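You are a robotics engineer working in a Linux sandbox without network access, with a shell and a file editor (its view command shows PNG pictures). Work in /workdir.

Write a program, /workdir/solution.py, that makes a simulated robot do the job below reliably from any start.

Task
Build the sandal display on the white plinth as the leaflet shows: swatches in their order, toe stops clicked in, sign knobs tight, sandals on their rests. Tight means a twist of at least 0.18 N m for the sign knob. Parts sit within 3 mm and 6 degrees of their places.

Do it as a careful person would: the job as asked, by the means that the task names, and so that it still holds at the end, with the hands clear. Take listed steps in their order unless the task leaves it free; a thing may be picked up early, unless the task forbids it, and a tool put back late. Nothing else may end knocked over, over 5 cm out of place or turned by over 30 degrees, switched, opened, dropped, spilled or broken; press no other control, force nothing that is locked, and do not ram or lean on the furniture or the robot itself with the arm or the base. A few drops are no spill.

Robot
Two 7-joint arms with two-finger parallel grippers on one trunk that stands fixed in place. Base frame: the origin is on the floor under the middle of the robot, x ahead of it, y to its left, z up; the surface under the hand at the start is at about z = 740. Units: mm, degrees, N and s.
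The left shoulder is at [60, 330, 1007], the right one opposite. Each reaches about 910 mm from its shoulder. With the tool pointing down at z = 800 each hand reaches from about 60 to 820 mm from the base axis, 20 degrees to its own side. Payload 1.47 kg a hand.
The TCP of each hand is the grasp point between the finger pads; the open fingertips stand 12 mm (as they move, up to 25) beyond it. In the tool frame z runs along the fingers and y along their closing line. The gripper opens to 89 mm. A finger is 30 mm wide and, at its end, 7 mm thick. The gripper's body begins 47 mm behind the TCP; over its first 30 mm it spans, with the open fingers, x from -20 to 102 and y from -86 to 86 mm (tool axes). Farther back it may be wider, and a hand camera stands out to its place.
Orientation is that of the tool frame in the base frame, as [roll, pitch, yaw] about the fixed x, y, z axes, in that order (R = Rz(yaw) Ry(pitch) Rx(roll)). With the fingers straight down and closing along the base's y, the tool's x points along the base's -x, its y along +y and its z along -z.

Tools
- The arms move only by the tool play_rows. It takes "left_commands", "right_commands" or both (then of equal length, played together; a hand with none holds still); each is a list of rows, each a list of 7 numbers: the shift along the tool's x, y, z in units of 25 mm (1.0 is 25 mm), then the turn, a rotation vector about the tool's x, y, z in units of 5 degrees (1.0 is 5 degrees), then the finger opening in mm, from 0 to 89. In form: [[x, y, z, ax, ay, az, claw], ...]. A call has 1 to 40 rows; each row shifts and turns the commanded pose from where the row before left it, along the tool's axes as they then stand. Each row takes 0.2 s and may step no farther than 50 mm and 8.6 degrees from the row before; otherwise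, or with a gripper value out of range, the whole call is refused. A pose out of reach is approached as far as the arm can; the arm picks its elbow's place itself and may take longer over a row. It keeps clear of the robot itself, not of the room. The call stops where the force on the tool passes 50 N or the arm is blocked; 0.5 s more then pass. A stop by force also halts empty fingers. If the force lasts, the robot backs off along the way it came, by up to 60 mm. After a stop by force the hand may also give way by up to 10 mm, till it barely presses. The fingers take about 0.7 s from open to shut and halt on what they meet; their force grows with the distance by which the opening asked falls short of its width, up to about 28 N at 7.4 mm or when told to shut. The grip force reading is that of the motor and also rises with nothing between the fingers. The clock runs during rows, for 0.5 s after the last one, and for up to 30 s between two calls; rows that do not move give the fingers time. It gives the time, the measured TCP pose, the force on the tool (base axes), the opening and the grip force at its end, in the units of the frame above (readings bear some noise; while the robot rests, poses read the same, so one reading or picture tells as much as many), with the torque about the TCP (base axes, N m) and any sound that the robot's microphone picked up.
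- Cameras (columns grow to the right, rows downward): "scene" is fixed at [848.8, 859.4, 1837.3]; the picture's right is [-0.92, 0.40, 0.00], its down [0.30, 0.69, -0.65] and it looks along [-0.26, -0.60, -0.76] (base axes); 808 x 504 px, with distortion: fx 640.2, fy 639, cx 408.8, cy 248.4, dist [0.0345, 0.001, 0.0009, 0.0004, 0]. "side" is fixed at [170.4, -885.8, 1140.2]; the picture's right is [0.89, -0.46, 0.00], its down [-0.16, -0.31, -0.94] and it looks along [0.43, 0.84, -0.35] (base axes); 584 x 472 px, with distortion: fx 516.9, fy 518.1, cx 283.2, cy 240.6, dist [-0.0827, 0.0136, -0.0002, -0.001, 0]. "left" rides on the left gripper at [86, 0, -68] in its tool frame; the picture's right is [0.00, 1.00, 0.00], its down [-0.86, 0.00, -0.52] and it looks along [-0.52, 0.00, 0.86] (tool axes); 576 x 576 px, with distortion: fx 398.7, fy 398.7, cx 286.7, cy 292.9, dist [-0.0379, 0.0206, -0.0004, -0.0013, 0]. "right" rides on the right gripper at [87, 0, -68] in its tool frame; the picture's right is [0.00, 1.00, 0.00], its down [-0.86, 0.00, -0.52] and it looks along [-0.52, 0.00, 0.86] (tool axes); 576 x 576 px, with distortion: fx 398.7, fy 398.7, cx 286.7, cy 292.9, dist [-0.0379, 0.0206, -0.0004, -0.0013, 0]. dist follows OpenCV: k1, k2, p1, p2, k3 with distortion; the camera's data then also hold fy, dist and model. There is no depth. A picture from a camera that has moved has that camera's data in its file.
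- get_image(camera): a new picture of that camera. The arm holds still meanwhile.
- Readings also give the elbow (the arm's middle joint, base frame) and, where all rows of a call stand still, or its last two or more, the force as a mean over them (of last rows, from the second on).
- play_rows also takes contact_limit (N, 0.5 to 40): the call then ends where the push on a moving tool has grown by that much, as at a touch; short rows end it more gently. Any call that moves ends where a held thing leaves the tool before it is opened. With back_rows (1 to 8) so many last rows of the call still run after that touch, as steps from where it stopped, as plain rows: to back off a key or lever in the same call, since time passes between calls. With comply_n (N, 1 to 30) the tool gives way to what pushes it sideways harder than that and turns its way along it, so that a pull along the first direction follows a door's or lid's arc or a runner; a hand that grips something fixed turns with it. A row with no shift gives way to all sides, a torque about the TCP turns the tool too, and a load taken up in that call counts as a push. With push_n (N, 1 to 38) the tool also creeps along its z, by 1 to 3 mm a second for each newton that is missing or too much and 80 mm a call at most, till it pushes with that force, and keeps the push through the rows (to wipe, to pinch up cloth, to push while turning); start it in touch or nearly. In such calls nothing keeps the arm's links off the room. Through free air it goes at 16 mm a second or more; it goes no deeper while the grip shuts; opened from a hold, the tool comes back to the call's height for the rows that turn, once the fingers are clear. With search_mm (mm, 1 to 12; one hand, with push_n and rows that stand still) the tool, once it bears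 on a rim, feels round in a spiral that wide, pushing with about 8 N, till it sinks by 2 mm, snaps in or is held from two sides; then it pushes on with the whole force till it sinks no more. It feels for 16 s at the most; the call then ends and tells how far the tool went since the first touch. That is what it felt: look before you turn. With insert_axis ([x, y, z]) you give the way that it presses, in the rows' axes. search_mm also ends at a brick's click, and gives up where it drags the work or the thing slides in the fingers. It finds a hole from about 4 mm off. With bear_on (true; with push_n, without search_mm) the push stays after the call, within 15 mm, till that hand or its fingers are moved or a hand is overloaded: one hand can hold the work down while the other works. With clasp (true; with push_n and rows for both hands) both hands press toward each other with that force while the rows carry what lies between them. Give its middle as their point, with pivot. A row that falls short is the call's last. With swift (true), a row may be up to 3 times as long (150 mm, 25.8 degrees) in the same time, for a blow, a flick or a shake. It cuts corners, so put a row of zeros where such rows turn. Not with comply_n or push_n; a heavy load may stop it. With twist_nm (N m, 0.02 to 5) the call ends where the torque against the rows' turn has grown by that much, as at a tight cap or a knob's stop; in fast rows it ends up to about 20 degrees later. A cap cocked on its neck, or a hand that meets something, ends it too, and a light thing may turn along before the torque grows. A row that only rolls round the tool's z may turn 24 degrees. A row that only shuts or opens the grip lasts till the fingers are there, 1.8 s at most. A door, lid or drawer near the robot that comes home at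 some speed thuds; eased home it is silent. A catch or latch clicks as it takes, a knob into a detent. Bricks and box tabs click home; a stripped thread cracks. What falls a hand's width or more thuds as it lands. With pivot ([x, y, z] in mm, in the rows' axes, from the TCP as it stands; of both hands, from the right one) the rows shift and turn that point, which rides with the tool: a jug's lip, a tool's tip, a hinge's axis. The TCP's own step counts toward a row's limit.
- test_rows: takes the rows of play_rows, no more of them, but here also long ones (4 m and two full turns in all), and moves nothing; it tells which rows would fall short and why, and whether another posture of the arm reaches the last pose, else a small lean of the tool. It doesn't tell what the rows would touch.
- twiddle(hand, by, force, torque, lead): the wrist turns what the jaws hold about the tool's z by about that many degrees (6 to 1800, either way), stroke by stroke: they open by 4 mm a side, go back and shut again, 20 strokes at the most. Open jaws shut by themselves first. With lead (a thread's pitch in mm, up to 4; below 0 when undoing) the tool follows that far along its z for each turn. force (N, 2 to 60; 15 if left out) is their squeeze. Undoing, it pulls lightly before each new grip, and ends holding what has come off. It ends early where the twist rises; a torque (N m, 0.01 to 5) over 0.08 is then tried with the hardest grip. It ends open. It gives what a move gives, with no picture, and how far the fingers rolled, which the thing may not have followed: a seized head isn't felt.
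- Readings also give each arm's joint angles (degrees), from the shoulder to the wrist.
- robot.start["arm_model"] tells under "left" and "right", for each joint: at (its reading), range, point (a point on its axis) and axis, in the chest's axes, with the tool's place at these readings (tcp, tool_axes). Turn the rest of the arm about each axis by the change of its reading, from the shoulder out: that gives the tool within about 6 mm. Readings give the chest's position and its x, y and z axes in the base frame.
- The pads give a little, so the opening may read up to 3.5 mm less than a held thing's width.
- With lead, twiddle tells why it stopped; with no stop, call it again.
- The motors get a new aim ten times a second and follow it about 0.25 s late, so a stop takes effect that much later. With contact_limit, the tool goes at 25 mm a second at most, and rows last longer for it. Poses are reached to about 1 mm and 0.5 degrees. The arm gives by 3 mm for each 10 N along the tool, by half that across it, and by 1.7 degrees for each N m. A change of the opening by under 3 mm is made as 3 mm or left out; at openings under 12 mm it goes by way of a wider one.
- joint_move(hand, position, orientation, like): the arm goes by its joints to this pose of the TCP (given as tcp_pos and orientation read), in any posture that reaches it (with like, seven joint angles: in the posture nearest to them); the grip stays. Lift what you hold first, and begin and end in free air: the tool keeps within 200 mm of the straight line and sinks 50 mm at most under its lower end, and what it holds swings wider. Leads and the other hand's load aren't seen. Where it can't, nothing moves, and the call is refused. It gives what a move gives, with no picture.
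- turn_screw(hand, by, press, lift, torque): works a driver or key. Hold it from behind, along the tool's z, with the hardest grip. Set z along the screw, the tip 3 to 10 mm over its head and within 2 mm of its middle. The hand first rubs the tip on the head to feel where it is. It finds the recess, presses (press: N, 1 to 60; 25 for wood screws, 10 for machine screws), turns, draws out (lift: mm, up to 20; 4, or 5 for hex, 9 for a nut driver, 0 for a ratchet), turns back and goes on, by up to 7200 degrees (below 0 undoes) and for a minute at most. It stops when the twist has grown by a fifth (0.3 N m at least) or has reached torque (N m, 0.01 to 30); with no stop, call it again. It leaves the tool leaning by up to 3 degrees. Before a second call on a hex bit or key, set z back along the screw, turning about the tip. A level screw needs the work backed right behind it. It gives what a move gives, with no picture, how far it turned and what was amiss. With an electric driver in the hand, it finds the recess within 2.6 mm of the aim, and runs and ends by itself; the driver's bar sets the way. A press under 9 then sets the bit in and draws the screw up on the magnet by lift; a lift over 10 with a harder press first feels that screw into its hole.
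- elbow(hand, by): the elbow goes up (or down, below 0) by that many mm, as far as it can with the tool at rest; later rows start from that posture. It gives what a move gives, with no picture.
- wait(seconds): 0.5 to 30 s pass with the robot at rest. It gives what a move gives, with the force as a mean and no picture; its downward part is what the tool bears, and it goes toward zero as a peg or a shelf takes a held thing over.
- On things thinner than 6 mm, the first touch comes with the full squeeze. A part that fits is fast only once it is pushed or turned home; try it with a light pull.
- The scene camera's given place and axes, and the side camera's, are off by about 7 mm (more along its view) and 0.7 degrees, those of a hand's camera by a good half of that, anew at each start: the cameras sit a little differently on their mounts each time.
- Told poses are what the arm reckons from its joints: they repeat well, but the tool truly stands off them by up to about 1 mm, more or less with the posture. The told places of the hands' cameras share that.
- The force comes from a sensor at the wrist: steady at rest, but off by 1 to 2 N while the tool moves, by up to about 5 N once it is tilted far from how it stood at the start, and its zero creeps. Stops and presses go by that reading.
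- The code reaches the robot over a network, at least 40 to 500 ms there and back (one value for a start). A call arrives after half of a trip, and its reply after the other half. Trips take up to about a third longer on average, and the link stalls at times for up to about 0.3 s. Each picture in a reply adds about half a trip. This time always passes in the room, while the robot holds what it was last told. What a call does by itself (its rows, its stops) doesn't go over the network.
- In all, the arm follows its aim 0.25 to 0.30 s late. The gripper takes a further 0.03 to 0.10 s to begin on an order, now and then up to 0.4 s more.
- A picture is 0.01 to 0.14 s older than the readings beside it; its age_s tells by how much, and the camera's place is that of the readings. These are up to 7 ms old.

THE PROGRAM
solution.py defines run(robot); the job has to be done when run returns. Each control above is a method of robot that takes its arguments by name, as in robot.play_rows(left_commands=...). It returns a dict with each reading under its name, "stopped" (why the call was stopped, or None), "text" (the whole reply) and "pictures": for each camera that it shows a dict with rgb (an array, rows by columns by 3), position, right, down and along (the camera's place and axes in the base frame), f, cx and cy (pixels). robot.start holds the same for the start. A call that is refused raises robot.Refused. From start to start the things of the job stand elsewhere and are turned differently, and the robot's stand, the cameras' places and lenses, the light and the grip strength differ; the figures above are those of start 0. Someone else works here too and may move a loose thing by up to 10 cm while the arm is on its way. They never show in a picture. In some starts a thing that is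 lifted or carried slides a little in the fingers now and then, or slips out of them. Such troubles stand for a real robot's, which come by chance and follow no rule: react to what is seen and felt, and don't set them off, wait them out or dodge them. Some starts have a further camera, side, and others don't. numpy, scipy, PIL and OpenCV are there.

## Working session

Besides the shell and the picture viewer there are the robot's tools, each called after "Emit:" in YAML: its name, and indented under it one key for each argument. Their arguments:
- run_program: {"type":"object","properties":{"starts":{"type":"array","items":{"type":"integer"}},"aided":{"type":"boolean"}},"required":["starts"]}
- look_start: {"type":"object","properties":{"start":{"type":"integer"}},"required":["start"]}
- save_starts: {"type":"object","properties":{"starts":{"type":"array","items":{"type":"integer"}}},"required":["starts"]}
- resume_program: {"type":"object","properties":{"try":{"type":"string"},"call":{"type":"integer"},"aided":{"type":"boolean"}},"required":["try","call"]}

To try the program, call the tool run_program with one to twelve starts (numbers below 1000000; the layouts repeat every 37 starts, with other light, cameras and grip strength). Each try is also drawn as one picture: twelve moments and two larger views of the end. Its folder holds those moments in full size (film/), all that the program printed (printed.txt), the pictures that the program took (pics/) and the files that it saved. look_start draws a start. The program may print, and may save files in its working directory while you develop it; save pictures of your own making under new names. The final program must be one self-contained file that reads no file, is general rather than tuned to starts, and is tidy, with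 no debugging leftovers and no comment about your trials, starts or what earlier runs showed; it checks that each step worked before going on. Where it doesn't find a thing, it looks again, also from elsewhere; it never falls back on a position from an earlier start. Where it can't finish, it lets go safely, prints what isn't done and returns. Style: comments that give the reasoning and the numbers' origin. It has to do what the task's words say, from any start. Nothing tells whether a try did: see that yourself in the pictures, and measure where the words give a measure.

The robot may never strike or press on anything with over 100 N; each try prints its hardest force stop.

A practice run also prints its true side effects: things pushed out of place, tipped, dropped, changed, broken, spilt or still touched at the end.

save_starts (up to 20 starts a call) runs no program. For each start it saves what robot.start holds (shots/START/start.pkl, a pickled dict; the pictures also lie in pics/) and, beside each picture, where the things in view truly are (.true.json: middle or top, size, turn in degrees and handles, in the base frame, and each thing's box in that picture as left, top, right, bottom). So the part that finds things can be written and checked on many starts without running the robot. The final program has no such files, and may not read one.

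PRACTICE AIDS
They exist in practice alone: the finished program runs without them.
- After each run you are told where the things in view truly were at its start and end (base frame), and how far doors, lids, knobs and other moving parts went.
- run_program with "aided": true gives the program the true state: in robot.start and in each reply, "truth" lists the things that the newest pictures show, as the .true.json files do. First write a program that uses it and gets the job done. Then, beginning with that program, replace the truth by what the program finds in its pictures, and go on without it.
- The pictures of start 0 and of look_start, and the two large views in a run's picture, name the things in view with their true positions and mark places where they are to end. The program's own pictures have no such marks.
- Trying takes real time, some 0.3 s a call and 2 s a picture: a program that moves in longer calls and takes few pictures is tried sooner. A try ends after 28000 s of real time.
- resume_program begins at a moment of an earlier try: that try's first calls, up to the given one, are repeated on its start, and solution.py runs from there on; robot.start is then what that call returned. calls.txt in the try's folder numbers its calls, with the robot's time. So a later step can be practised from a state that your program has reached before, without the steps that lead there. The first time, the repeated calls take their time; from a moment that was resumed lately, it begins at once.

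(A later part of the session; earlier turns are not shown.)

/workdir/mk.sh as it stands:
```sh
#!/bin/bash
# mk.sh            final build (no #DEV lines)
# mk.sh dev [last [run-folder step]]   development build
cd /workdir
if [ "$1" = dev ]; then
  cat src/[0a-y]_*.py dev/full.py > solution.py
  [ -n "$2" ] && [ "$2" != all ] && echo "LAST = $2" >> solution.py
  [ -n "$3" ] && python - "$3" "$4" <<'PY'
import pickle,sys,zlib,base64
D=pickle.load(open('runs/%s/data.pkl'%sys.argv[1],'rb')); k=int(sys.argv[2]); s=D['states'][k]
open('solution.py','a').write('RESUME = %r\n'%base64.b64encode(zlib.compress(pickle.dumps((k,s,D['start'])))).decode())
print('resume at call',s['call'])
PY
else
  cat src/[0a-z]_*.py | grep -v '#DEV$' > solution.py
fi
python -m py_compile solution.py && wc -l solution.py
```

```bash
cat /tmp/bash_jobs.1000/305c33c4fab7/stdout | cut -c1-110
```

```text
0 [545.  -5.] cpu 16 t 621 calls 394 21 blswR reswR grswR blswR yeswR yeswR tihoR tic shpoL lopoR shreL shreR 
   FAILED ticket holder no grip brings the ticket holder to its place
   FAILED right sign knob no grip brings the right sign knob to its place
1 [545. -55.] cpu 106 t 601 calls 363 20 blswR reswR reswR reswR grswR blswR yeswR tic shpoL lopoR shreR shreR
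2 [445.  45.] cpu 30 t 627 calls 393 22 blswR blswR blswR reswR grswR blswR yeswR tihoR tic shpoL lopoL shreL 
3 [495.  -5.] cpu 21 t 608 calls 392 21 blswR reswR grswR blswR yeswR tihoR tihoR tic shpoL lopoL shreL shreR 
   FAILED sign no grip brings the sign to its place
   FAILED left sign knob the left sign knob does not stay in its place
   FAILED right sign knob the right sign knob does not stay in its place
4 [495.  95.] cpu 114 t 889 calls 618 43 blswR reswR grswR blswR blswR blswR yeswR tihoR tic shpoL lopoL shreL
5 [445.  45.] cpu 41 t 649 calls 414 24 blswR blswR blswR reswR grswR blswR blswR blswR yeswR tihoR tic shpoL 
   FAILED sign no grip brings the sign to its place
6 [595.  -5.] cpu 28 t 641 calls 493 21 blswR reswR grswR blswR blswL blswL yeswR tihoR tic shpoL lopoR shreL 
7 [495.  45.] cpu 50 t 699 calls 443 26 blswR reswR reswR reswR grswR grswR blswR blswR blswR yeswR tihoR tiho
8 [495.  95.] cpu 14 t 578 calls 357 20 blswR reswR grswR blswR yeswR tihoR tic shpoL lopoL shreL shreL tostL 
9 [545.  95.] cpu 13 t 577 calls 356 20 blswR reswR grswR blswR yeswR tihoR tic shpoL lopoL shreL shreL tostL 
10 [595.  45.] cpu 32 t 654 calls 415 22 blswR reswR grswR blswR yeswL tihoR tihoR tihoR tic shpoL lopoR shreL
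11 [595. -55.] cpu 20 t 641 calls 391 21 blswR reswR grswR blswR yeswR tihoR tihoR tic shpoL lopoR shreL shreR
12 [445.  -5.] cpu 17 t 590 calls 374 20 blswR reswR grswR blswR yeswR tihoR tic shpoR lopoR shreR shreR tostR
13 [595.  95.] cpu 42 t 723 calls 444 25 blswL reswR reswL reswL grswR grswR blswR yeswR yeswR yeswR tihoR tic
14 [545.  95.] cpu 14 t 575 calls 353 20 blswR reswR grswR blswR yeswR tihoR tic shpoL lopoL shreL shreL tostL
15 [545. -55.] cpu 14 t 594 calls 365 20 blswR reswR grswR blswR yeswR tihoR tic shpoL lopoR shreR shreR tostR
16 [595.  45.] cpu 33 t 693 calls 443 24 blswR reswR reswR reswL reswL grswR blswR yeswR tihoR tihoR tic shpoL
17 [595. -55.] cpu 23 t 657 calls 407 22 blswR blswR reswR grswR blswR yeswR tihoR tihoR tic shpoL lopoR shreL
18 [545.  -5.] cpu 25 t 651 calls 409 22 blswR reswR grswR blswR yeswR yeswR yeswR tihoR tic shpoL lopoR shreL
19 [ 595. -105.] cpu 12 t 603 calls 386 20 blswR reswR grswR blswR yeswR tihoR tic shpoL lopoR shreR shreR tos
20 [545. -55.] cpu 18 t 631 calls 381 21 blswR reswR grswR blswR yeswR tihoR tihoR tic shpoL lopoR shreR shreR
21 [495.  45.] cpu 27 t 609 calls 385 22 blswR reswR grswR blswR blswR blswR yeswR tihoR tic shpoL lopoL shreL
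22 [445.  95.] cpu 12 t 579 calls 360 20 blswR reswR grswR blswR yeswR tihoR tic shpoL lopoL shreL shreL tostL
23 [ 595. -105.] cpu 28 t 651 calls 419 23 blswR reswR grswR grswR grswR grswR blswR yeswR tihoR tic shpoL lop
24 [545.  -5.] cpu 20 t 617 calls 392 21 blswR reswR grswR blswR yeswR tihoR tihoR tic shpoL lopoR shreL shreR
25 [545.  95.] cpu 18 t 609 calls 377 21 blswR reswR grswR blswR yeswL tihoR tihoR tic shpoL lopoL shreL shreL
26 [595.  45.] cpu 20 t 642 calls 409 22 blswR reswR reswR grswR grswR blswR yeswR tihoR tic shpoL lopoR shreL
27 [495.  45.] cpu 37 t 659 calls 405 23 blswR reswR reswR reswR grswR blswR yeswR tihoR tihoR tic shpoL lopoL
28 [545. -55.] cpu 12 t 611 calls 370 20 blswR reswR grswR blswR yeswR tihoR tic shpoL lopoR shreR shreR tostR
29 [545. -55.] cpu 14 t 583 calls 362 20 blswR reswR grswR blswR yeswR tihoR tic shpoL lopoR shreR shreR tostR
   FAILED swatch 4 of 5 no grip brings the black swatch to its place
30 [595.  45.] cpu 56 t 617 calls 388 20 blswR reswR grswR yeswR tihoR tihoR tic shpoL lopoR shreL shreL tostL
   FAILED swatch 3 of 5 no grip brings the green swatch to its place
31 [ 545. -105.] cpu 56 t 612 calls 375 21 blswR reswR blswR blswR yeswR tihoR tihoR tic shpoR lopoR shreR shr
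   FAILED swatch 4 of 5 no grip brings the black swatch to its place
   FAILED ticket holder no grip brings the ticket holder to its place
   FAILED ticket no grip brings the ticket to its place
32 [595.  45.] cpu 122 t 630 calls 397 20 blswR blswL blswL reswR reswR grswR yeswR shpoL lopoR shreL shreL to
33 [595. -55.] cpu 26 t 681 calls 408 22 blswR reswR grswR grswL grswL blswR yeswR tihoR tic shpoL lopoR shreR
34 [545.  -5.] cpu 22 t 626 calls 394 21 blswR reswR grswR blswR yeswR tihoR tihoR tic shpoL lopoR shreL shreR
   FAILED swatch 2 of 5 no grip brings the red swatch to its place
35 [595. -55.] cpu 59 t 616 calls 378 20 blswR grswR blswR yeswR tihoR tihoR tic shpoL lopoR shreL shreR tostL
36 [ 545. -105.] cpu 13 t 569 calls 354 20 blswR reswR grswR blswR yeswR tihoR tic shpoR lopoR shreR shreR tos
     33 0
     21 10
     14 20
      3 30
```

```bash
cd /workdir && ./mk.sh dev
```

```text
2330 solution.py
```

Emit:
run_program:
  starts: [126,140,131,118]
  aided: true

```text
start 126: the program ran to its end; ended at 182 s after 88 calls; force stops 0; side effects: none; picture: runs/024_start126/film.png
truly, at the start (base frame, mm): yellow leather swatch middle [731.0, -221.0, 761.0], turned 4.0 degrees; black leather swatch middle [589.0, -509.0, 756.0], turned -43.0 degrees; green leather swatch middle [710.0, -400.0, 761.0], turned -156.0 degrees; red leather swatch middle [704.0, -288.0, 761.0], turned -4.0 degrees; blue leather swatch middle [657.0, -295.0, 761.0], turned -91.0 degrees; ticket holder middle [411.0, -448.0, 762.0], turned 110.0 degrees; display ticket middle [403.0, 352.0, 773.0], turned -90.0 degrees; short post middle [565.0, 355.0, 787.0], turned 90.0 degrees; shoe rest middle [514.0, 270.0, 781.0], turned -180.0 degrees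; sign pole middle [620.0, 355.0, 853.0], turned 90.0 degrees; chalk two-strap sandal middle [515.0, 166.0, 774.0], turned -180.0 degrees; long post middle [565.0, -465.0, 802.0], turned 90.0 degrees; shoe rest middle [514.0, -380.0, 781.0], turned -180.0 degrees; sign pole middle [620.0, -465.0, 853.0], turned 90.0 degrees; chalk two-strap sandal middle [515.0, -275.0, 774.0], turned -180.0 degrees; display sign middle [703.0, 250.0, 777.0], turned -90.0 degrees
truly, at the end (base frame, mm): yellow leather swatch middle [731.0, -221.0, 761.0], turned 4.0 degrees; black leather swatch middle [589.0, -509.0, 756.0], turned -43.0 degrees; green leather swatch middle [710.0, -400.0, 761.0], turned -156.0 degrees; red leather swatch middle [704.0, -288.0, 761.0], turned -4.0 degrees; blue leather swatch middle [657.0, -295.0, 761.0], turned -91.0 degrees; ticket holder middle [411.0, -448.0, 762.0], turned 110.0 degrees; display ticket middle [403.0, 352.0, 773.0], turned -90.0 degrees; short post middle [565.0, 355.0, 787.0], turned 90.0 degrees; shoe rest middle [514.0, 270.0, 781.0], turned -180.0 degrees; sign pole middle [620.0, 355.0, 853.0], turned 90.0 degrees; chalk two-strap sandal middle [515.0, 166.0, 774.0], turned -180.0 degrees; long post middle [565.0, -465.0, 802.0], turned 90.0 degrees; shoe rest middle [514.0, -380.0, 781.0], turned -180.0 degrees; sign pole middle [620.0, -465.0, 853.0], turned 90.0 degrees; chalk two-strap sandal middle [515.0, -275.0, 774.0], turned -180.0 degrees; display sign middle [703.0, 250.0, 777.0], turned -90.0 degrees
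FAILED at 0 finding the plinth and the parts, and reading the leaflet: Trouble('the leaflet could not be read') cpu 66 t 182 calls 88

start 140: the program ran to its end; ended at 1066 s after 650 calls; force stops 0; side effects: none; picture: runs/024_start140/film.png
truly, at the start (base frame, mm): yellow leather swatch middle [750.0, -391.0, 752.0], turned -6.0 degrees; black leather swatch middle [660.0, -289.0, 761.0], turned -26.0 degrees; green leather swatch middle [703.0, -301.0, 761.0], turned 90.0 degrees; red leather swatch middle [717.0, -485.0, 761.0], turned 66.0 degrees; blue leather swatch middle [712.0, -239.0, 761.0], turned 86.0 degrees; ticket holder middle [402.0, -460.0, 762.0], turned -90.0 degrees; display ticket middle [403.0, 352.0, 773.0], turned -90.0 degrees; short post middle [565.0, 355.0, 787.0], turned 90.0 degrees; shoe rest middle [514.0, 270.0, 781.0], turned -180.0 degrees; sign pole middle [620.0, 355.0, 853.0], turned 90.0 degrees; chalk two-strap sandal middle [515.0, 166.0, 774.0], turned -180.0 degrees; long post middle [565.0, -465.0, 802.0], turned 90.0 degrees; shoe rest middle [514.0, -380.0, 781.0], turned -180.0 degrees; sign pole middle [620.0, -465.0, 853.0], turned 90.0 degrees; chalk two-strap sandal middle [515.0, -275.0, 774.0], turned -180.0 degrees; display sign middle [703.0, 250.0, 777.0], turned -90.0 degrees
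truly, at the end (base frame, mm): yellow leather swatch middle [420.0, 67.0, 769.0], turned 5.0 degrees; black leather swatch middle [466.0, 68.0, 769.0], turned -19.0 degrees; green leather swatch middle [511.0, 67.0, 769.0], turned 86.0 degrees; red leather swatch middle [558.0, 68.0, 769.0], turned 64.0 degrees; blue leather swatch middle [603.0, 68.0, 769.0], turned 81.0 degrees; ticket holder middle [413.0, -169.0, 770.0], turned -90.0 degrees; display ticket middle [414.0, -169.0, 793.0], turned -90.0 degrees; short post middle [544.0, -5.0, 802.0], turned 90.0 degrees; shoe rest middle [522.0, -5.0, 839.0], turned -180.0 degrees; sign pole middle [683.0, 63.0, 867.0], turned 90.0 degrees; chalk two-strap sandal middle [516.0, 166.0, 774.0], turned -180.0 degrees; long post middle [543.0, -105.0, 817.0], turned 90.0 degrees; shoe rest middle [521.0, -106.0, 869.0], turned -180.0 degrees; sign pole middle [684.0, -173.0, 867.0], turned 90.0 degrees; chalk two-strap sandal middle [516.0, -275.0, 774.0], turned -180.0 degrees; display sign middle [684.0, -55.0, 928.0], turned -90.0 degrees
FAILED at 17 left sign knob: Trouble('no hand can turn the left sign knob') cpu 90 t 1066 calls 650

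start 131: the program ran to its end; ended at 1679 s after 962 calls; force stops 0; side effects: none; picture: runs/024_start131/film.png
truly, at the start (base frame, mm): yellow leather swatch middle [730.0, -68.0, 761.0], turned -163.0 degrees; black leather swatch middle [703.0, -413.0, 761.0], turned 90.0 degrees; green leather swatch middle [676.0, -301.0, 761.0], turned 157.0 degrees; red leather swatch middle [681.0, -493.0, 761.0], turned 149.0 degrees; blue leather swatch middle [738.0, -508.0, 756.0], turned -158.0 degrees; ticket holder middle [399.0, -526.0, 752.0], turned -170.0 degrees; display ticket middle [403.0, 352.0, 773.0], turned -90.0 degrees; short post middle [565.0, 355.0, 787.0], turned 90.0 degrees; shoe rest middle [514.0, 270.0, 781.0], turned -180.0 degrees; sign pole middle [620.0, 355.0, 853.0], turned 90.0 degrees; chalk two-strap sandal middle [532.0, 168.0, 774.0], turned 172.0 degrees; long post middle [565.0, -465.0, 802.0], turned 90.0 degrees; shoe rest middle [514.0, -380.0, 781.0], turned -180.0 degrees; sign pole middle [620.0, -465.0, 853.0], turned 90.0 degrees; chalk two-strap sandal middle [515.0, -275.0, 774.0], turned -180.0 degrees; display sign middle [703.0, 250.0, 777.0], turned -90.0 degrees
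truly, at the end (base frame, mm): yellow leather swatch middle [421.0, 68.0, 769.0], turned -161.0 degrees; black leather swatch middle [466.0, 68.0, 769.0], turned 83.0 degrees; green leather swatch middle [513.0, 68.0, 769.0], turned 152.0 degrees; red leather swatch middle [558.0, 68.0, 769.0], turned 133.0 degrees; blue leather swatch middle [604.0, 68.0, 769.0], turned -111.0 degrees; ticket holder middle [413.0, -169.0, 770.0], turned -90.0 degrees; display ticket middle [411.0, -169.0, 793.0], turned -90.0 degrees; short post middle [544.0, -5.0, 802.0], turned 90.0 degrees; shoe rest middle [522.0, -5.0, 839.0], turned 180.0 degrees; sign pole middle [684.0, 63.0, 867.0], turned 88.0 degrees; chalk two-strap sandal middle [532.0, 173.0, 774.0], turned 168.0 degrees; long post middle [544.0, -105.0, 817.0], turned 90.0 degrees; shoe rest middle [521.0, -105.0, 869.0], turned 180.0 degrees; sign pole middle [684.0, -172.0, 867.0], turned 91.0 degrees; chalk two-strap sandal middle [515.0, -275.0, 774.0], turned 180.0 degrees; display sign middle [684.0, -54.0, 928.0], turned -90.0 degrees
FAILED at 19 left sandal: Trouble('the fingers did not get the left sandal') cpu 110 t 1678 calls 962

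start 118: the program ran to its end; ended at 166 s after 98 calls; force stops 0; side effects: none; picture: runs/024_start118/film.png
truly, at the start (base frame, mm): yellow leather swatch middle [666.0, -197.0, 761.0], turned -168.0 degrees; black leather swatch middle [707.0, -247.0, 753.0], turned 93.0 degrees; green leather swatch middle [604.0, -380.0, 761.0], turned 91.0 degrees; red leather swatch middle [717.0, -373.0, 753.0], turned 96.0 degrees; blue leather swatch middle [609.0, -140.0, 761.0], turned -171.0 degrees; ticket holder middle [401.0, -430.0, 752.0], turned 2.0 degrees; display ticket middle [353.0, 452.0, 773.0], turned -90.0 degrees; short post middle [515.0, 455.0, 787.0], turned 90.0 degrees; shoe rest middle [464.0, 370.0, 781.0], turned -180.0 degrees; sign pole middle [570.0, 455.0, 853.0], turned 90.0 degrees; chalk two-strap sandal middle [465.0, 266.0, 774.0], turned -180.0 degrees; long post middle [515.0, -365.0, 802.0], turned 90.0 degrees; shoe rest middle [464.0, -280.0, 781.0], turned -180.0 degrees; sign pole middle [570.0, -365.0, 853.0], turned 90.0 degrees; chalk two-strap sandal middle [465.0, -175.0, 774.0], turned -180.0 degrees; display sign middle [653.0, 350.0, 777.0], turned -90.0 degrees
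truly, at the end (base frame, mm): yellow leather swatch middle [666.0, -197.0, 761.0], turned -168.0 degrees; black leather swatch middle [707.0, -247.0, 753.0], turned 93.0 degrees; green leather swatch middle [604.0, -380.0, 761.0], turned 91.0 degrees; red leather swatch middle [717.0, -373.0, 753.0], turned 96.0 degrees; blue leather swatch middle [609.0, -140.0, 761.0], turned -171.0 degrees; ticket holder middle [401.0, -430.0, 752.0], turned 2.0 degrees; display ticket middle [353.0, 452.0, 773.0], turned -90.0 degrees; short post middle [515.0, 455.0, 787.0], turned 90.0 degrees; shoe rest middle [464.0, 370.0, 781.0], turned -180.0 degrees; sign pole middle [570.0, 455.0, 853.0], turned 90.0 degrees; chalk two-strap sandal middle [465.0, 266.0, 774.0], turned -180.0 degrees; long post middle [515.0, -365.0, 802.0], turned 90.0 degrees; shoe rest middle [464.0, -280.0, 781.0], turned -180.0 degrees; sign pole middle [570.0, -365.0, 853.0], turned 90.0 degrees; chalk two-strap sandal middle [465.0, -175.0, 774.0], turned -180.0 degrees; display sign middle [653.0, 350.0, 777.0], turned -90.0 degrees
FAILED at 0 finding the plinth and the parts, and reading the leaflet: Trouble('the leaflet could not be read') cpu 66 t 166 calls 98
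```

```bash
cd /workdir; cut -c1-210 runs/024_start131/log.txt | grep -v "test_rows\|  press\|plan " | head -150
```

```text
   0    0.0 ===== 0 finding the plinth and the parts, and reading the leaflet
   2    4.9     > play_rows  ["right joints allow a turn about the tool's z of: [290.0, -130.0]"]
   5    9.0     > play_rows  ["left joints allow a turn about the tool's z of: [30.0, -340.0]"]
   8   13.1     > play_rows  ["left joints allow a turn about the tool's z of: [60.0, -290.0]"]
  11   17.1     > play_rows  ["left joints allow a turn about the tool's z of: [160.0, -210.0]"]
  14   21.7     > play_rows  ["left joints allow a turn about the tool's z of: [280.0, -110.0]"]
  18   27.6     > play_rows  ["left joints allow a turn about the tool's z of: [320.0, -50.0]"]
  21   30.9     > play_rows  ["left joints allow a turn about the tool's z of: [300.0, -90.0]"]
  22   32.3     > play_rows  ["left joints allow a turn about the tool's z of: [330.0, -90.0]"]
  23   34.7     > play_rows  ["left joints allow a turn about the tool's z of: [330.0, -90.0]"]
  24   36.0     > play_rows  ["left joints allow a turn about the tool's z of: [300.0, -90.0]"]
  26   39.9     > play_rows  ["left joints allow a turn about the tool's z of: [360.0, -20.0]"]
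  29   44.0     > play_rows  ["left joints allow a turn about the tool's z of: [280.0, -110.0]"]
  30   47.1     > play_rows  ["left joints allow a turn about the tool's z of: [140.0, -240.0]"]
  33   51.3     > play_rows  ["left joints allow a turn about the tool's z of: [40.0, -300.0]"]
  36   55.4     > play_rows  ["left joints allow a turn about the tool's z of: [90.0, -260.0]"]
  39   59.2     > play_rows  ["left joints allow a turn about the tool's z of: [190.0, -230.0]"]
  42   64.6     > play_rows  ["right joints allow a turn about the tool's z of: [330.0, -30.0]"]
  45   68.6     > play_rows  ["right joints allow a turn about the tool's z of: [300.0, -60.0]"]
  48   72.8     > play_rows  ["right joints allow a turn about the tool's z of: [200.0, -170.0]"]
  51   77.3     > play_rows  ["right joints allow a turn about the tool's z of: [120.0, -290.0]"]
  54   81.4     > play_rows  ["right joints allow a turn about the tool's z of: [40.0, -320.0]"]
  57   84.8     > play_rows  ["right joints allow a turn about the tool's z of: [90.0, -290.0]"]
  58   86.2     > play_rows  ["right joints allow a turn about the tool's z of: [90.0, -330.0]"]
  59   88.5     > play_rows  ["right joints allow a turn about the tool's z of: [90.0, -330.0]"]
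  60   89.9     > play_rows  ["right joints allow a turn about the tool's z of: [60.0, -290.0]"]
  62   93.6     > play_rows  ["right joints allow a turn about the tool's z of: [40.0, -360.0]"]
  65   97.5     > play_rows  ["right joints allow a turn about the tool's z of: [130.0, -260.0]"]
  66  100.6     > play_rows  ["right joints allow a turn about the tool's z of: [210.0, -170.0]"]
  70  105.6     > play_rows  ["right joints allow a turn about the tool's z of: [300.0, -80.0]"]
  73  109.6     > play_rows  ["right joints allow a turn about the tool's z of: [250.0, -140.0]"]
  74  109.6 kit [545.  -54.7 764.6] [ 0.  -0.  -0.3] [np.float64(764.8000000000001), np.float64(764.6)] [array([-0.7,  0.6, -0.1]), array([ 0.7, -0.6,  0.1])]
  74  109.6 spot right sandal 0.71 (array([ -28.4, -219.5,   14.8]), np.float64(1.8), np.float64(-0.5), '{err [0.9 0.7 1.4] tilt 2/0 yaw -0/180}')
  74  109.6 spot left sandal 0.7 (array([-14.3, 222.6,  13.4]), np.float64(0.1), np.float64(-7.6), '{err [0.5 0.2 0. ] tilt 0/0 yaw -8/172}')
  74  109.6 spot sign 0.67 (array([156.5, 304.9,  12. ]), np.float64(0.1), np.float64(-0.3), '{err [ 0.3 -0.7 -0.3] tilt 0/0 yaw -0/-90}')
  74  109.6 spot left shoe rest 0.51 (array([ -29.1, -325.3,   16.5]), np.float64(2.8), np.float64(-0.3), '{err [1.  0.1 0.2] tilt 3/3 yaw -0/-180}')
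  74  109.6 spot right shoe rest 0.47 (array([-33.4, 325.9,  19.1]), np.float64(9.2), np.float64(-2.0), '{err [0.4 1.3 2.9] tilt 9/3 yaw -2/-180}')
  74  109.6 spot red swatch 0.85 (array([ 138.1, -437.4,   -3.2]), np.float64(1.3), np.float64(6.9), '{err [-0.4  0.1  0.4] tilt 1/0 yaw 7/149}')
  74  109.6 spot yellow swatch 0.8 (array([185.4, -13.1,  -3.6]), np.float64(1.6), np.float64(5.0), '{err [ 0.4 -0.8  0.1] tilt 2/0 yaw 5/-163}')
  74  109.6 spot blue swatch 0.78 (array([ 195.5, -451.9,   -9. ]), np.float64(24.5), np.float64(-51.2), '{err [-0.1  0.3 -0.4] tilt 25/27 yaw -51/-158}')
  74  109.6 spot green swatch 0.71 (array([ 132.9, -245.4,   -2.5]), np.float64(0.5), np.float64(-179.8), '{err [0.5 0.1 1.2] tilt 0/0 yaw -180/157}')
  74  109.6 spot ticket holder 0.7 (array([-144. , -472.3,  -14.8]), np.float64(92.6), np.float64(131.1), '{err [-0.7 -0.1 -2.3] tilt 93/90 yaw 131/-170}')
  74  109.6 spot black swatch 0.64 (array([ 160. , -357.3,   -2.6]), np.float64(0.0), np.float64(-142.4), '{err [-0.   0.1  1. ] tilt 0/0 yaw -142/90}')
  74  109.6 spot left sign knob 0.55 (array([-179.7,  414.8,  -11.4]), np.float64(56.9), np.float64(-156.2), '')
  74  109.6 spot right sign knob 0.49 (array([ -78.5, -454.5,  -12.6]), np.float64(18.5), np.float64(-22.1), '')
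  76  142.9     > play_rows  ["right joints allow a turn about the tool's z of: [290.0, -100.0]"]
  77  145.7     > play_rows  ["right joints allow a turn about the tool's z of: [310.0, -50.0]"]
  79  147.1 leaflet [248.9 -47.6 -25.8] 5.89 0.61 [0.4 0.9 0.8 0.9 0.3] [0 1 2 3 4]
  79  147.1 ===== 1 swatch 1 of 5
  81  152.0     > play_rows  ["right joints allow a turn about the tool's z of: [300.0, -100.0]"]
  82  155.1     > play_rows  ["right joints allow a turn about the tool's z of: [260.0, -130.0]"]
  83  157.0     > play_rows  ["right joints allow a turn about the tool's z of: [280.0, -130.0]"]
  86  162.1     > play_rows  ["right joints allow a turn about the tool's z of: [270.0, -80.0]"]
  87  163.6     > play_rows  ["right joints allow a turn about the tool's z of: [270.0, -90.0]"]
  88  163.6 examine blue swatch [('blue swatch', np.float64(0.87), 29), ('blue swatch', np.float64(0.85), 29)]
  88  163.6 doubles [257. 200.]
  88  163.6 located blue swatch (array([ 196.4, -451.9,   -8.5]), np.float64(29.0), np.float64(104.8), '{err [0.8 0.2 0.1] tilt 29/27 yaw 105/-158}')
  88  163.6 miss blue swatch 590.4 29.0 {err [0.8 0.2 0.1] tilt 29/27 yaw 105/-158}
  90  163.6   no onward True
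  93  169.4     > play_rows  ["right joints allow a turn about the tool's z of: [220.0, -150.0]"]
  94  172.2     > play_rows  ["right joints allow a turn about the tool's z of: [170.0, -200.0]"]
  95  172.2 confirm blue swatch 0.74 208.65 [-0.2 -0.2  0.1] [-0.7 -0.3 -1.5]
  96  173.7     > play_rows  ["right joints allow a turn about the tool's z of: [170.0, -200.0]"]
  97  174.9     > play_rows  ["right joints allow a turn about the tool's z of: [170.0, -200.0]"]
  98  177.6     > play_rows  ["right joints allow a turn about the tool's z of: [170.0, -200.0]"]
  99  179.1     > play_rows  ["right joints allow a turn about the tool's z of: [170.0, -200.0]"]
  99  179.1 gripped blue swatch 26.0 26 {err [0.5 0.2 0.3] tilt 28/27 yaw -28/-158}
 100  180.3     > play_rows  ["right joints allow a turn about the tool's z of: [170.0, -200.0]"]
 102  184.8     > play_rows  ["right joints allow a turn about the tool's z of: [120.0, -230.0]"]
 103  185.9     > elbow  ['right hand out of reach, approached as far as the arm can: row 1']
 104  187.0     > play_rows  ["right joints allow a turn about the tool's z of: [110.0, -230.0]"]
 105  187.0 in hand blue swatch 0.57 190 [-0.3 -0.4 -0.5] [0.  0.9 0. ] {err [ 0.7 -0.7 -0.9] tilt 0/2 yaw 15/-110} {err [ 0.3 -0.5 -0.5] tilt 1/2 yaw 15/-110}
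 106  188.7     > play_rows  ["right joints allow a turn about the tool's z of: [110.0, -230.0]"]
 107  189.9     > play_rows  ["right joints allow a turn about the tool's z of: [110.0, -230.0]"]
 108  191.1     > play_rows  ["right joints allow a turn about the tool's z of: [110.0, -230.0]"]
 109  193.0     > play_rows  ["right joints allow a turn about the tool's z of: [110.0, -230.0]"]
 109  193.0   touch 7.8 of 8.0 [0.1 0.9 0.9]
 110  198.2     > play_rows stopped in row 4 (right hand): it sank and bears again, or is held from two sides; the commanded pose is now the measured one ["right joints allow a turn about the tool's z of: [110.
 110  198.2   search 7.9 [-3.4 -1.4  7.9]
 110  198.2   seated 7.9 [-3.4 -1.4  7.9] [0.1 1.4 0.5]
 111  199.6     > play_rows  ["right joints allow a turn about the tool's z of: [110.0, -230.0]"]
 112  199.6 in hand blue swatch 0.65 198 [ 0.9  0.1 -0. ] [-0.   1.9 -0. ] {err [-0.7 -0.3 -0.2] tilt 0/2 yaw 14/-110} {err [ 0.1 -0.3  0. ] tilt 2/2 yaw 14/-110}
 113  201.2     > play_rows  ["right joints allow a turn about the tool's z of: [110.0, -230.0]"]
 114  202.4     > play_rows  ["right joints allow a turn about the tool's z of: [110.0, -230.0]"]
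 115  203.6     > play_rows  ["right joints allow a turn about the tool's z of: [110.0, -230.0]"]
 116  204.7     > play_rows  ["right joints allow a turn about the tool's z of: [110.0, -230.0]"]
 117  206.6     > play_rows  ["right joints allow a turn about the tool's z of: [110.0, -230.0]"]
 117  206.6   touch 8.0 of 8.0 [-0.1  1.2  0.8]
 118  210.7     > play_rows stopped in row 4 (right hand): it sank and bears again, or is held from two sides; the commanded pose is now the measured one ["right joints allow a turn about the tool's z of: [110.
 118  210.7   search 0.7 [-1.4 -0.6  0.7]
 119  212.2     > play_rows  ["right joints allow a turn about the tool's z of: [110.0, -230.0]"]
 119  212.2   seated 0.7 [-1.4 -0.6  0.7] [0.1 1.5 1. ]
 120  213.6     > play_rows  ["right joints allow a turn about the tool's z of: [110.0, -230.0]"]
 121  215.1     > play_rows  ["right joints allow a turn about the tool's z of: [120.0, -230.0]"]
 122  215.1 confirm blue swatch 0.78 120.75 [-1.9 -0.1  0.6] [-0.7 -0.2  0.2]
 122  215.1 miss blue swatch 2.0 0.7 {err [-0.7  0.3  0.2] tilt 1/0 yaw 15/-111}
 122  215.1 ===== 2 swatch 2 of 5
 124  221.5     > play_rows  ["right joints allow a turn about the tool's z of: [270.0, -110.0]"]
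 126  225.5     > play_rows  ["right joints allow a turn about the tool's z of: [290.0, -100.0]"]
 129  229.7     > play_rows  ["right joints allow a turn about the tool's z of: [190.0, -190.0]"]
 130  232.6     > play_rows  ["right joints allow a turn about the tool's z of: [110.0, -270.0]"]
 131  232.6 examine red swatch [('red swatch', np.float64(0.86), 1), ('red swatch', np.float64(0.84), 1)]
 131  232.6 doubles [266. 212.]
 131  232.6 located red swatch (array([ 138.6, -437.6,   -2.9]), np.float64(0.8), np.float64(1.2), '{err [ 0.1 -0.1  0.7] tilt 1/0 yaw 1/149}')
 131  232.6 miss red swatch 573.7 0.8 {err [ 0.1 -0.1  0.7] tilt 1/0 yaw 1/149}
 133  232.6   no onward True
 135  232.6   no onward True
 137  232.6   no onward True
 139  232.6   no onward True
 142  239.2     > play_rows  ["right joints allow a turn about the tool's z of: [100.0, -270.0]"]
 143  239.2 confirm red swatch 0.84 226.56 [-0.5 -0.3  0. ] [ 0.  -0.3  0.9]
 144  242.2     > play_rows  ["right joints allow a turn about the tool's z of: [100.0, -270.0]"]
 145  243.8     > play_rows  ["right joints allow a turn about the tool's z of: [100.0, -270.0]"]
 145  243.8 gripped red swatch 26.0 26 {err [-0.4 -0.4  0.8] tilt 1/0 yaw -88/149}
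 146  244.9     > play_rows  ["right joints allow a turn about the tool's z of: [100.0, -270.0]"]
 148  250.5     > play_rows  ["right joints allow a turn about the tool's z of: [0.0, -350.0]"]
 149  250.5 in hand red swatch 0.6 188 [-0.4  0.5  0.2] [-0.  -2.4  0. ] {err [0.9 0.2 0.1] tilt 0/1 yaw -105/132} {err [ 0.5  0.8 -0.1] tilt 2/1 yaw -105/132}
 150  252.1     > play_rows  ["right joints allow a turn about the tool's z of: [0.0, -350.0]"]
 151  254.0     > play_rows  ["right joints allow a turn about the tool's z of: [0.0, -350.0]"]
 151  254.0   touch 7.8 of 8.0 [-0.3  2.   0.9]
 152  257.2     > play_rows stopped in row 4 (right hand): it sank and bears again, or is held from two sides; the commanded pose is now the measured one ["right joints allow a turn about the tool's z of: [0.0,
 152  257.2   search 1.3 [-0.9  0.3  1.3]
 153  258.7     > play_rows  ["right joints allow a turn about the tool's z of: [0.0, -350.0]"]
 153  258.7   seated 1.3 [-0.9  0.3  1.3] [0.  1.  1.4]
 154  260.0     > play_rows  ["right joints allow a turn about the tool's z of: [0.0, -350.0]"]
 155  261.6     > play_rows  ["right joints allow a turn about the tool's z of: [10.0, -350.0]"]
 156  261.6 confirm red swatch 0.77 135.58 [-1.8 -0.2  0.8] [-0.2  0.6  1.5]
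 156  261.6 miss red swatch 1.8 0.6 {err [-0.5 -0.6  0.4] tilt 1/0 yaw -104/133}
 156  261.6 ===== 3 swatch 3 of 5
 158  265.7     > play_rows  ["right joints allow a turn about the tool's z of: [40.0, -300.0]"]
 162  269.4     > play_rows  ["right joints allow a turn about the tool's z of: [90.0, -280.0]"]
 163  269.4 examine green swatch [('green swatch', np.float64(0.85), 1), ('green swatch', np.float64(0.84), 1)]
 163  269.4 doubles [237. 221.]
 165  273.3     > play_rows  ["right joints allow a turn about the tool's z of: [50.0, -350.0]"]
 167  274.8 examine green swatch [('green swatch', np.float64(0.84), 1), ('green swatch', np.float64(0.82), 1)]
 167  274.8 doubles [360. 315.]
 167  274.8 located green swatch (array([ 131.9, -245.4,   -3.1]), np.float64(1.0), np.float64(-177.3), '{err [-0.5  0.1  0.5] tilt 1/0 yaw -177/157}')
 167  274.8 miss green swatch 402.9 1.0 {err [-0.5  0.1  0.5] tilt 1/0 yaw -177/157}
 170  281.9     > play_rows  ["right joints allow a turn about the tool's z of: [140.0, -240.0]"]
 172  283.2 confirm green swatch 0.78 222.74 [ 0.5 -0.4  0.1] [ 0.2 -0.3  1.3]
 173  284.7     > play_rows  ["right joints allow a turn about the tool's z of: [140.0, -230.0]"]
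 174  285.8     > play_rows  ["right joints allow a turn about the tool's z of: [140.0, -230.0]"]
 175  288.5     > play_rows  ["right joints allow a turn about the tool's z of: [140.0, -240.0]"]
 176  290.2     > play_rows  ["right joints allow a turn about the tool's z of: [140.0, -240.0]"]
 176  290.2 gripped green swatch 26.0 26 {err [-0.  -0.3  0.6] tilt 1/0 yaw -26/157}
 177  291.3     > play_rows  ["right joints allow a turn about the tool's z of: [140.0, -240.0]"]
 179  295.4     > play_rows  ["right joints allow a turn about the tool's z of: [70.0, -280.0]"]
 180  295.4 in hand green swatch 0.76 195 [-0.1 -0.2 -0.1] [ 0.  -0.1 -0. ] {err [0.4 0.1 0.5] tilt 0/1 yaw -30/153} {err [0.4 0.3 0.6] tilt 0/1 yaw -30/153}
 181  297.1     > play_rows  ["right joints allow a turn about the tool's z of: [70.0, -280.0]"]
 182  298.2     > play_rows  ["right joints allow a turn about the tool's z of: [70.0, -280.0]"]
```

View /workdir/runs/024_start131/film.png

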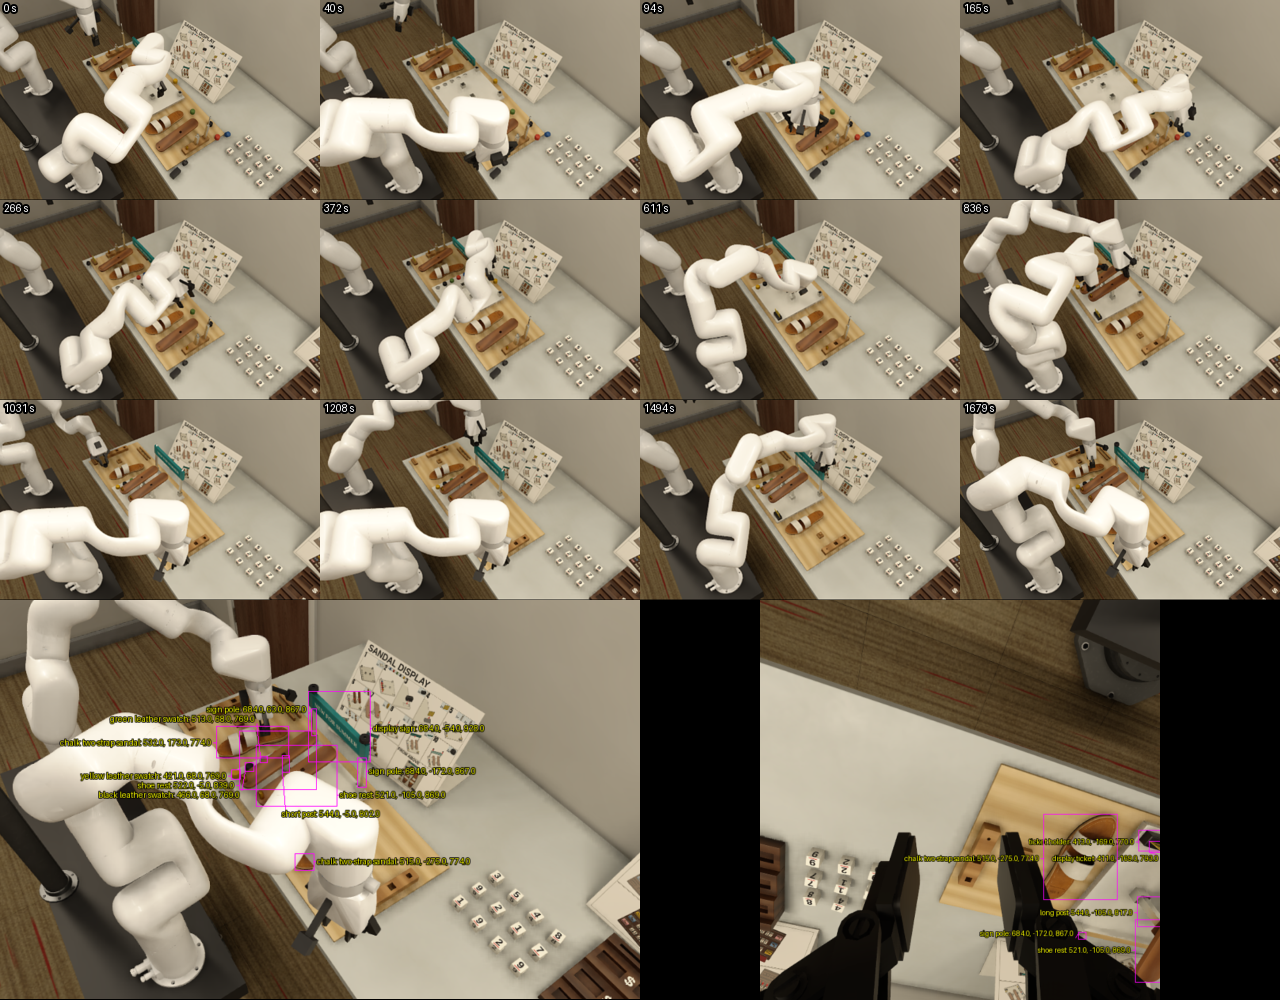

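```bash
cd /workdir; ls; ls src dev runs | head -100; wc -l src/*.py; cat mk.sh; cat dev/full.py
```

```text
__pycache__
dev
mk.sh
pics
runs
shots
solution.py
src
start0
v
dev:
ba.py
exp.py
full.py
geo.py
lib.py
meas.py
mini.py
mock.py
mockall.sh
opt.py
run_survey.py
shows.py

runs:
003_start0
004_start0
005_start0
006_start0
007_start0
008_start0
009_start0
010_start0
011_start0
012_start0
013_start0
014_start0
015_start0
016_start0
017_start0
018_start0
019_start0
020_start0
021_start0
021_start13
023_start18
023_start20
023_start27
023_start28
023_start32
023_start36
023_start4
023_start54
023_start68
023_start7
024_start118
024_start126
024_start131
024_start140

src:
a_geometry.py
b_models.py
c_vision.py
d_body.py
e_arm.py
f_parts.py
h_bench.py
i_porter.py
j_builder.py
z_run.py
   150 src/a_geometry.py
   256 src/b_models.py
   318 src/c_vision.py
    97 src/d_body.py
   252 src/e_arm.py
   233 src/f_parts.py
   342 src/h_bench.py
   320 src/i_porter.py
   290 src/j_builder.py
    14 src/z_run.py
  2272 total
#!/bin/bash
# mk.sh            final build (no #DEV lines)
# mk.sh dev [last [run-folder step]]   development build
cd /workdir
if [ "$1" = dev ]; then
  cat src/[0a-y]_*.py dev/full.py > solution.py
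  [ -n "$2" ] && [ "$2" != all ] && echo "LAST = $2" >> solution.py
  [ -n "$3" ] && python - "$3" "$4" <<'PY'
import pickle,sys,zlib,base64
D=pickle.load(open('runs/%s/data.pkl'%sys.argv[1],'rb')); k=int(sys.argv[2]); s=D['states'][k]
open('solution.py','a').write('RESUME = %r\n'%base64.b64encode(zlib.compress(pickle.dumps((k,s,D['start'])))).decode())
print('resume at call',s['call'])
PY
else
  cat src/[0a-z]_*.py | grep -v '#DEV$' > solution.py
fi
python -m py_compile solution.py && wc -l solution.py


# ---- development harness ----
import pickle, io, time, base64, traceback, zlib
np.set_printoptions(suppress=True, precision=1, linewidth=250)
DEV = dict(calls=0, t=0, views=[], shows=[], truth={}, states={}, builder=None)
LOGF = open('log.txt', 'w')
def log(*a):
    print('%4d %6.1f' % (DEV['calls'], DEV['t']), *[round(float(x), 2) if isinstance(x, (float, np.floating)) else x for x in a], file=LOGF, flush=True)
class Counting:
    def __init__(self, robot): self.r, self.start, self.Refused = robot, robot.start, robot.Refused
    def __getattr__(self, name):
        def call(**k):
            DEV['calls'] += 1
            reply = getattr(self.r, name)(**k)
            DEV['t'] = reply.get('t', DEV['t'])
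            if name == 'test_rows' and 'fall short' in reply['text']: log('    test_rows:', reply['text'][:200].replace('\n', ' '))
            return reply
        return call
def trace(name, arguments, reply):
    extra = [x for x in reply['text'].split('\n') if x and not x.startswith(('t:', 'left_', 'right_', 'chest', 'stops so far', 'stopped'))]
    stopped = reply.get('stopped')
    if stopped and 'changed by as much' in stopped: stopped = None
    if name != 'get_image' and (stopped or extra): log('    >', name, (stopped or '')[:200], [x[:160] for x in extra])
    if reply.get('truth') is not None and name == 'get_image': DEV['truth'] = reply['truth']
def keep(view, arm, bench):
    DEV['views'].append(dict(call=DEV['calls'], hand=arm.name, told=view.told, told_tool=view.told_tool, opening=view.opening, focal=view.focal, centre=view.centre, dist=view.dist, others=view.others, truth=DEV['truth']))
def show(part, T, view, bench, text):
    m = Match(part.shape, T, view, (), 2); size = 260
    uv = view.project(apply(T, part.shape.vertices)); uv = np.clip(uv, -50, 626); c = (uv.min(0) + uv.max(0)) / 2; r = min(np.ptp(uv, axis=0).max() / 2 + 35, 320); s = size / (2 * r)
    M = np.array([[s, 0, size / 2 - s * c[0]], [0, s, size / 2 - s * c[1]]])
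    im = cv2.warpAffine(((view.rgb / 255.) ** 0.7 * 255).astype(np.uint8), M, (size, size), flags=cv2.INTER_CUBIC)
    for p, st, o in zip(m.pixels, m.strength, m.offset):
        q = M[:, :2] @ p + M[:, 2]; good = st * np.exp(-.5 * (o / 1.2) ** 2) > 0.35
        cv2.circle(im, (int(q[0] * 8), int(q[1] * 8)), 7, (0, 255, 0) if good else (255, 0, 255), -1, cv2.LINE_AA, 3)
    for k, t in enumerate(('%d %s' % (DEV['calls'], part.name), text)): cv2.putText(im, t, (3, 13 + 14 * k), 0, 0.45, (255, 255, 0), 1)
    DEV['shows'].append((DEV['calls'], part.name, text, cv2.imencode('.jpg', im[..., ::-1])[1].tobytes()))
def truth_error(part, T=None):
    T = part.pose if T is None else T
    if T is None or not DEV['truth']: return ''
    key = part.name.split()[-1]; c = corners(part.shape.boxes).reshape(-1, 3); p = apply(T, (c.min(0) + c.max(0)) / 2)
    near = [t for t in DEV['truth'] if key in t['name']]
    if not near: return ''
    t = min(near, key=lambda t: np.linalg.norm(p - t['centre']))
    return '{err %s tilt %.0f/%.0f yaw %.0f/%.0f}' % (p - t['centre'], angle(T[:3, 2], Z), t['tilt'], yaw_of(T), t['yaw'])
def state_of(b):
    return dict(kit=b.kit, leaflet=b.leaflet, unseen=b.unseen, order=b.order, seats=[dict(a.seat.__dict__) for a in b.arms], openings=[a.opening for a in b.arms],
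                parts={p.name: {k: v for k, v in p.__dict__.items() if k in ('pose', 'sure', 'lost_at', 'play', 'home')} for p in b.parts}, call=DEV['calls'])
RESUME = None
LAST = None
def run(robot):
    t0 = time.process_time(); first = 0; state = None
    if RESUME:
        first, state, start = pickle.loads(zlib.decompress(base64.b64decode(RESUME))); DEV['calls'] = state['call']
        for k, v in start.items(): robot.start.setdefault(k, v)
    DEV['start'] = {k: v for k, v in robot.start.items() if k not in ('pictures', 'truth', 'text')}
    b = DEV['builder'] = Builder(Counting(robot)); steps = b.steps(); result = 'DONE'
    if state:
        b.kit, b.leaflet, b.unseen, b.order = state['kit'], state['leaflet'], state['unseen'], state['order']
        for a, s, o in zip(b.arms, state['seats'], state['openings']): a.seat.__dict__.update(s); a.opening = o
        for p in b.parts: p.__dict__.update(state['parts'][p.name])
    try:
        for k, (words, work) in list(enumerate(steps))[first:LAST]:
            DEV['states'][k] = pickle.loads(pickle.dumps(state_of(b))); log('=====', k, words)
            work()
        DEV['states'][k + 1] = state_of(b)
        if LAST is None: b.clear_hands()
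    except Exception as e:
        result = 'FAILED at %d %s: %r' % (k, words, e); log(traceback.format_exc())
    DEV['final'] = state_of(b); DEV.pop('builder')
    pickle.dump(DEV, open('data.pkl', 'wb'))
    print(result, 'cpu %.0f t %.0f calls %d' % (time.process_time() - t0, DEV['t'], DEV['calls']))
```

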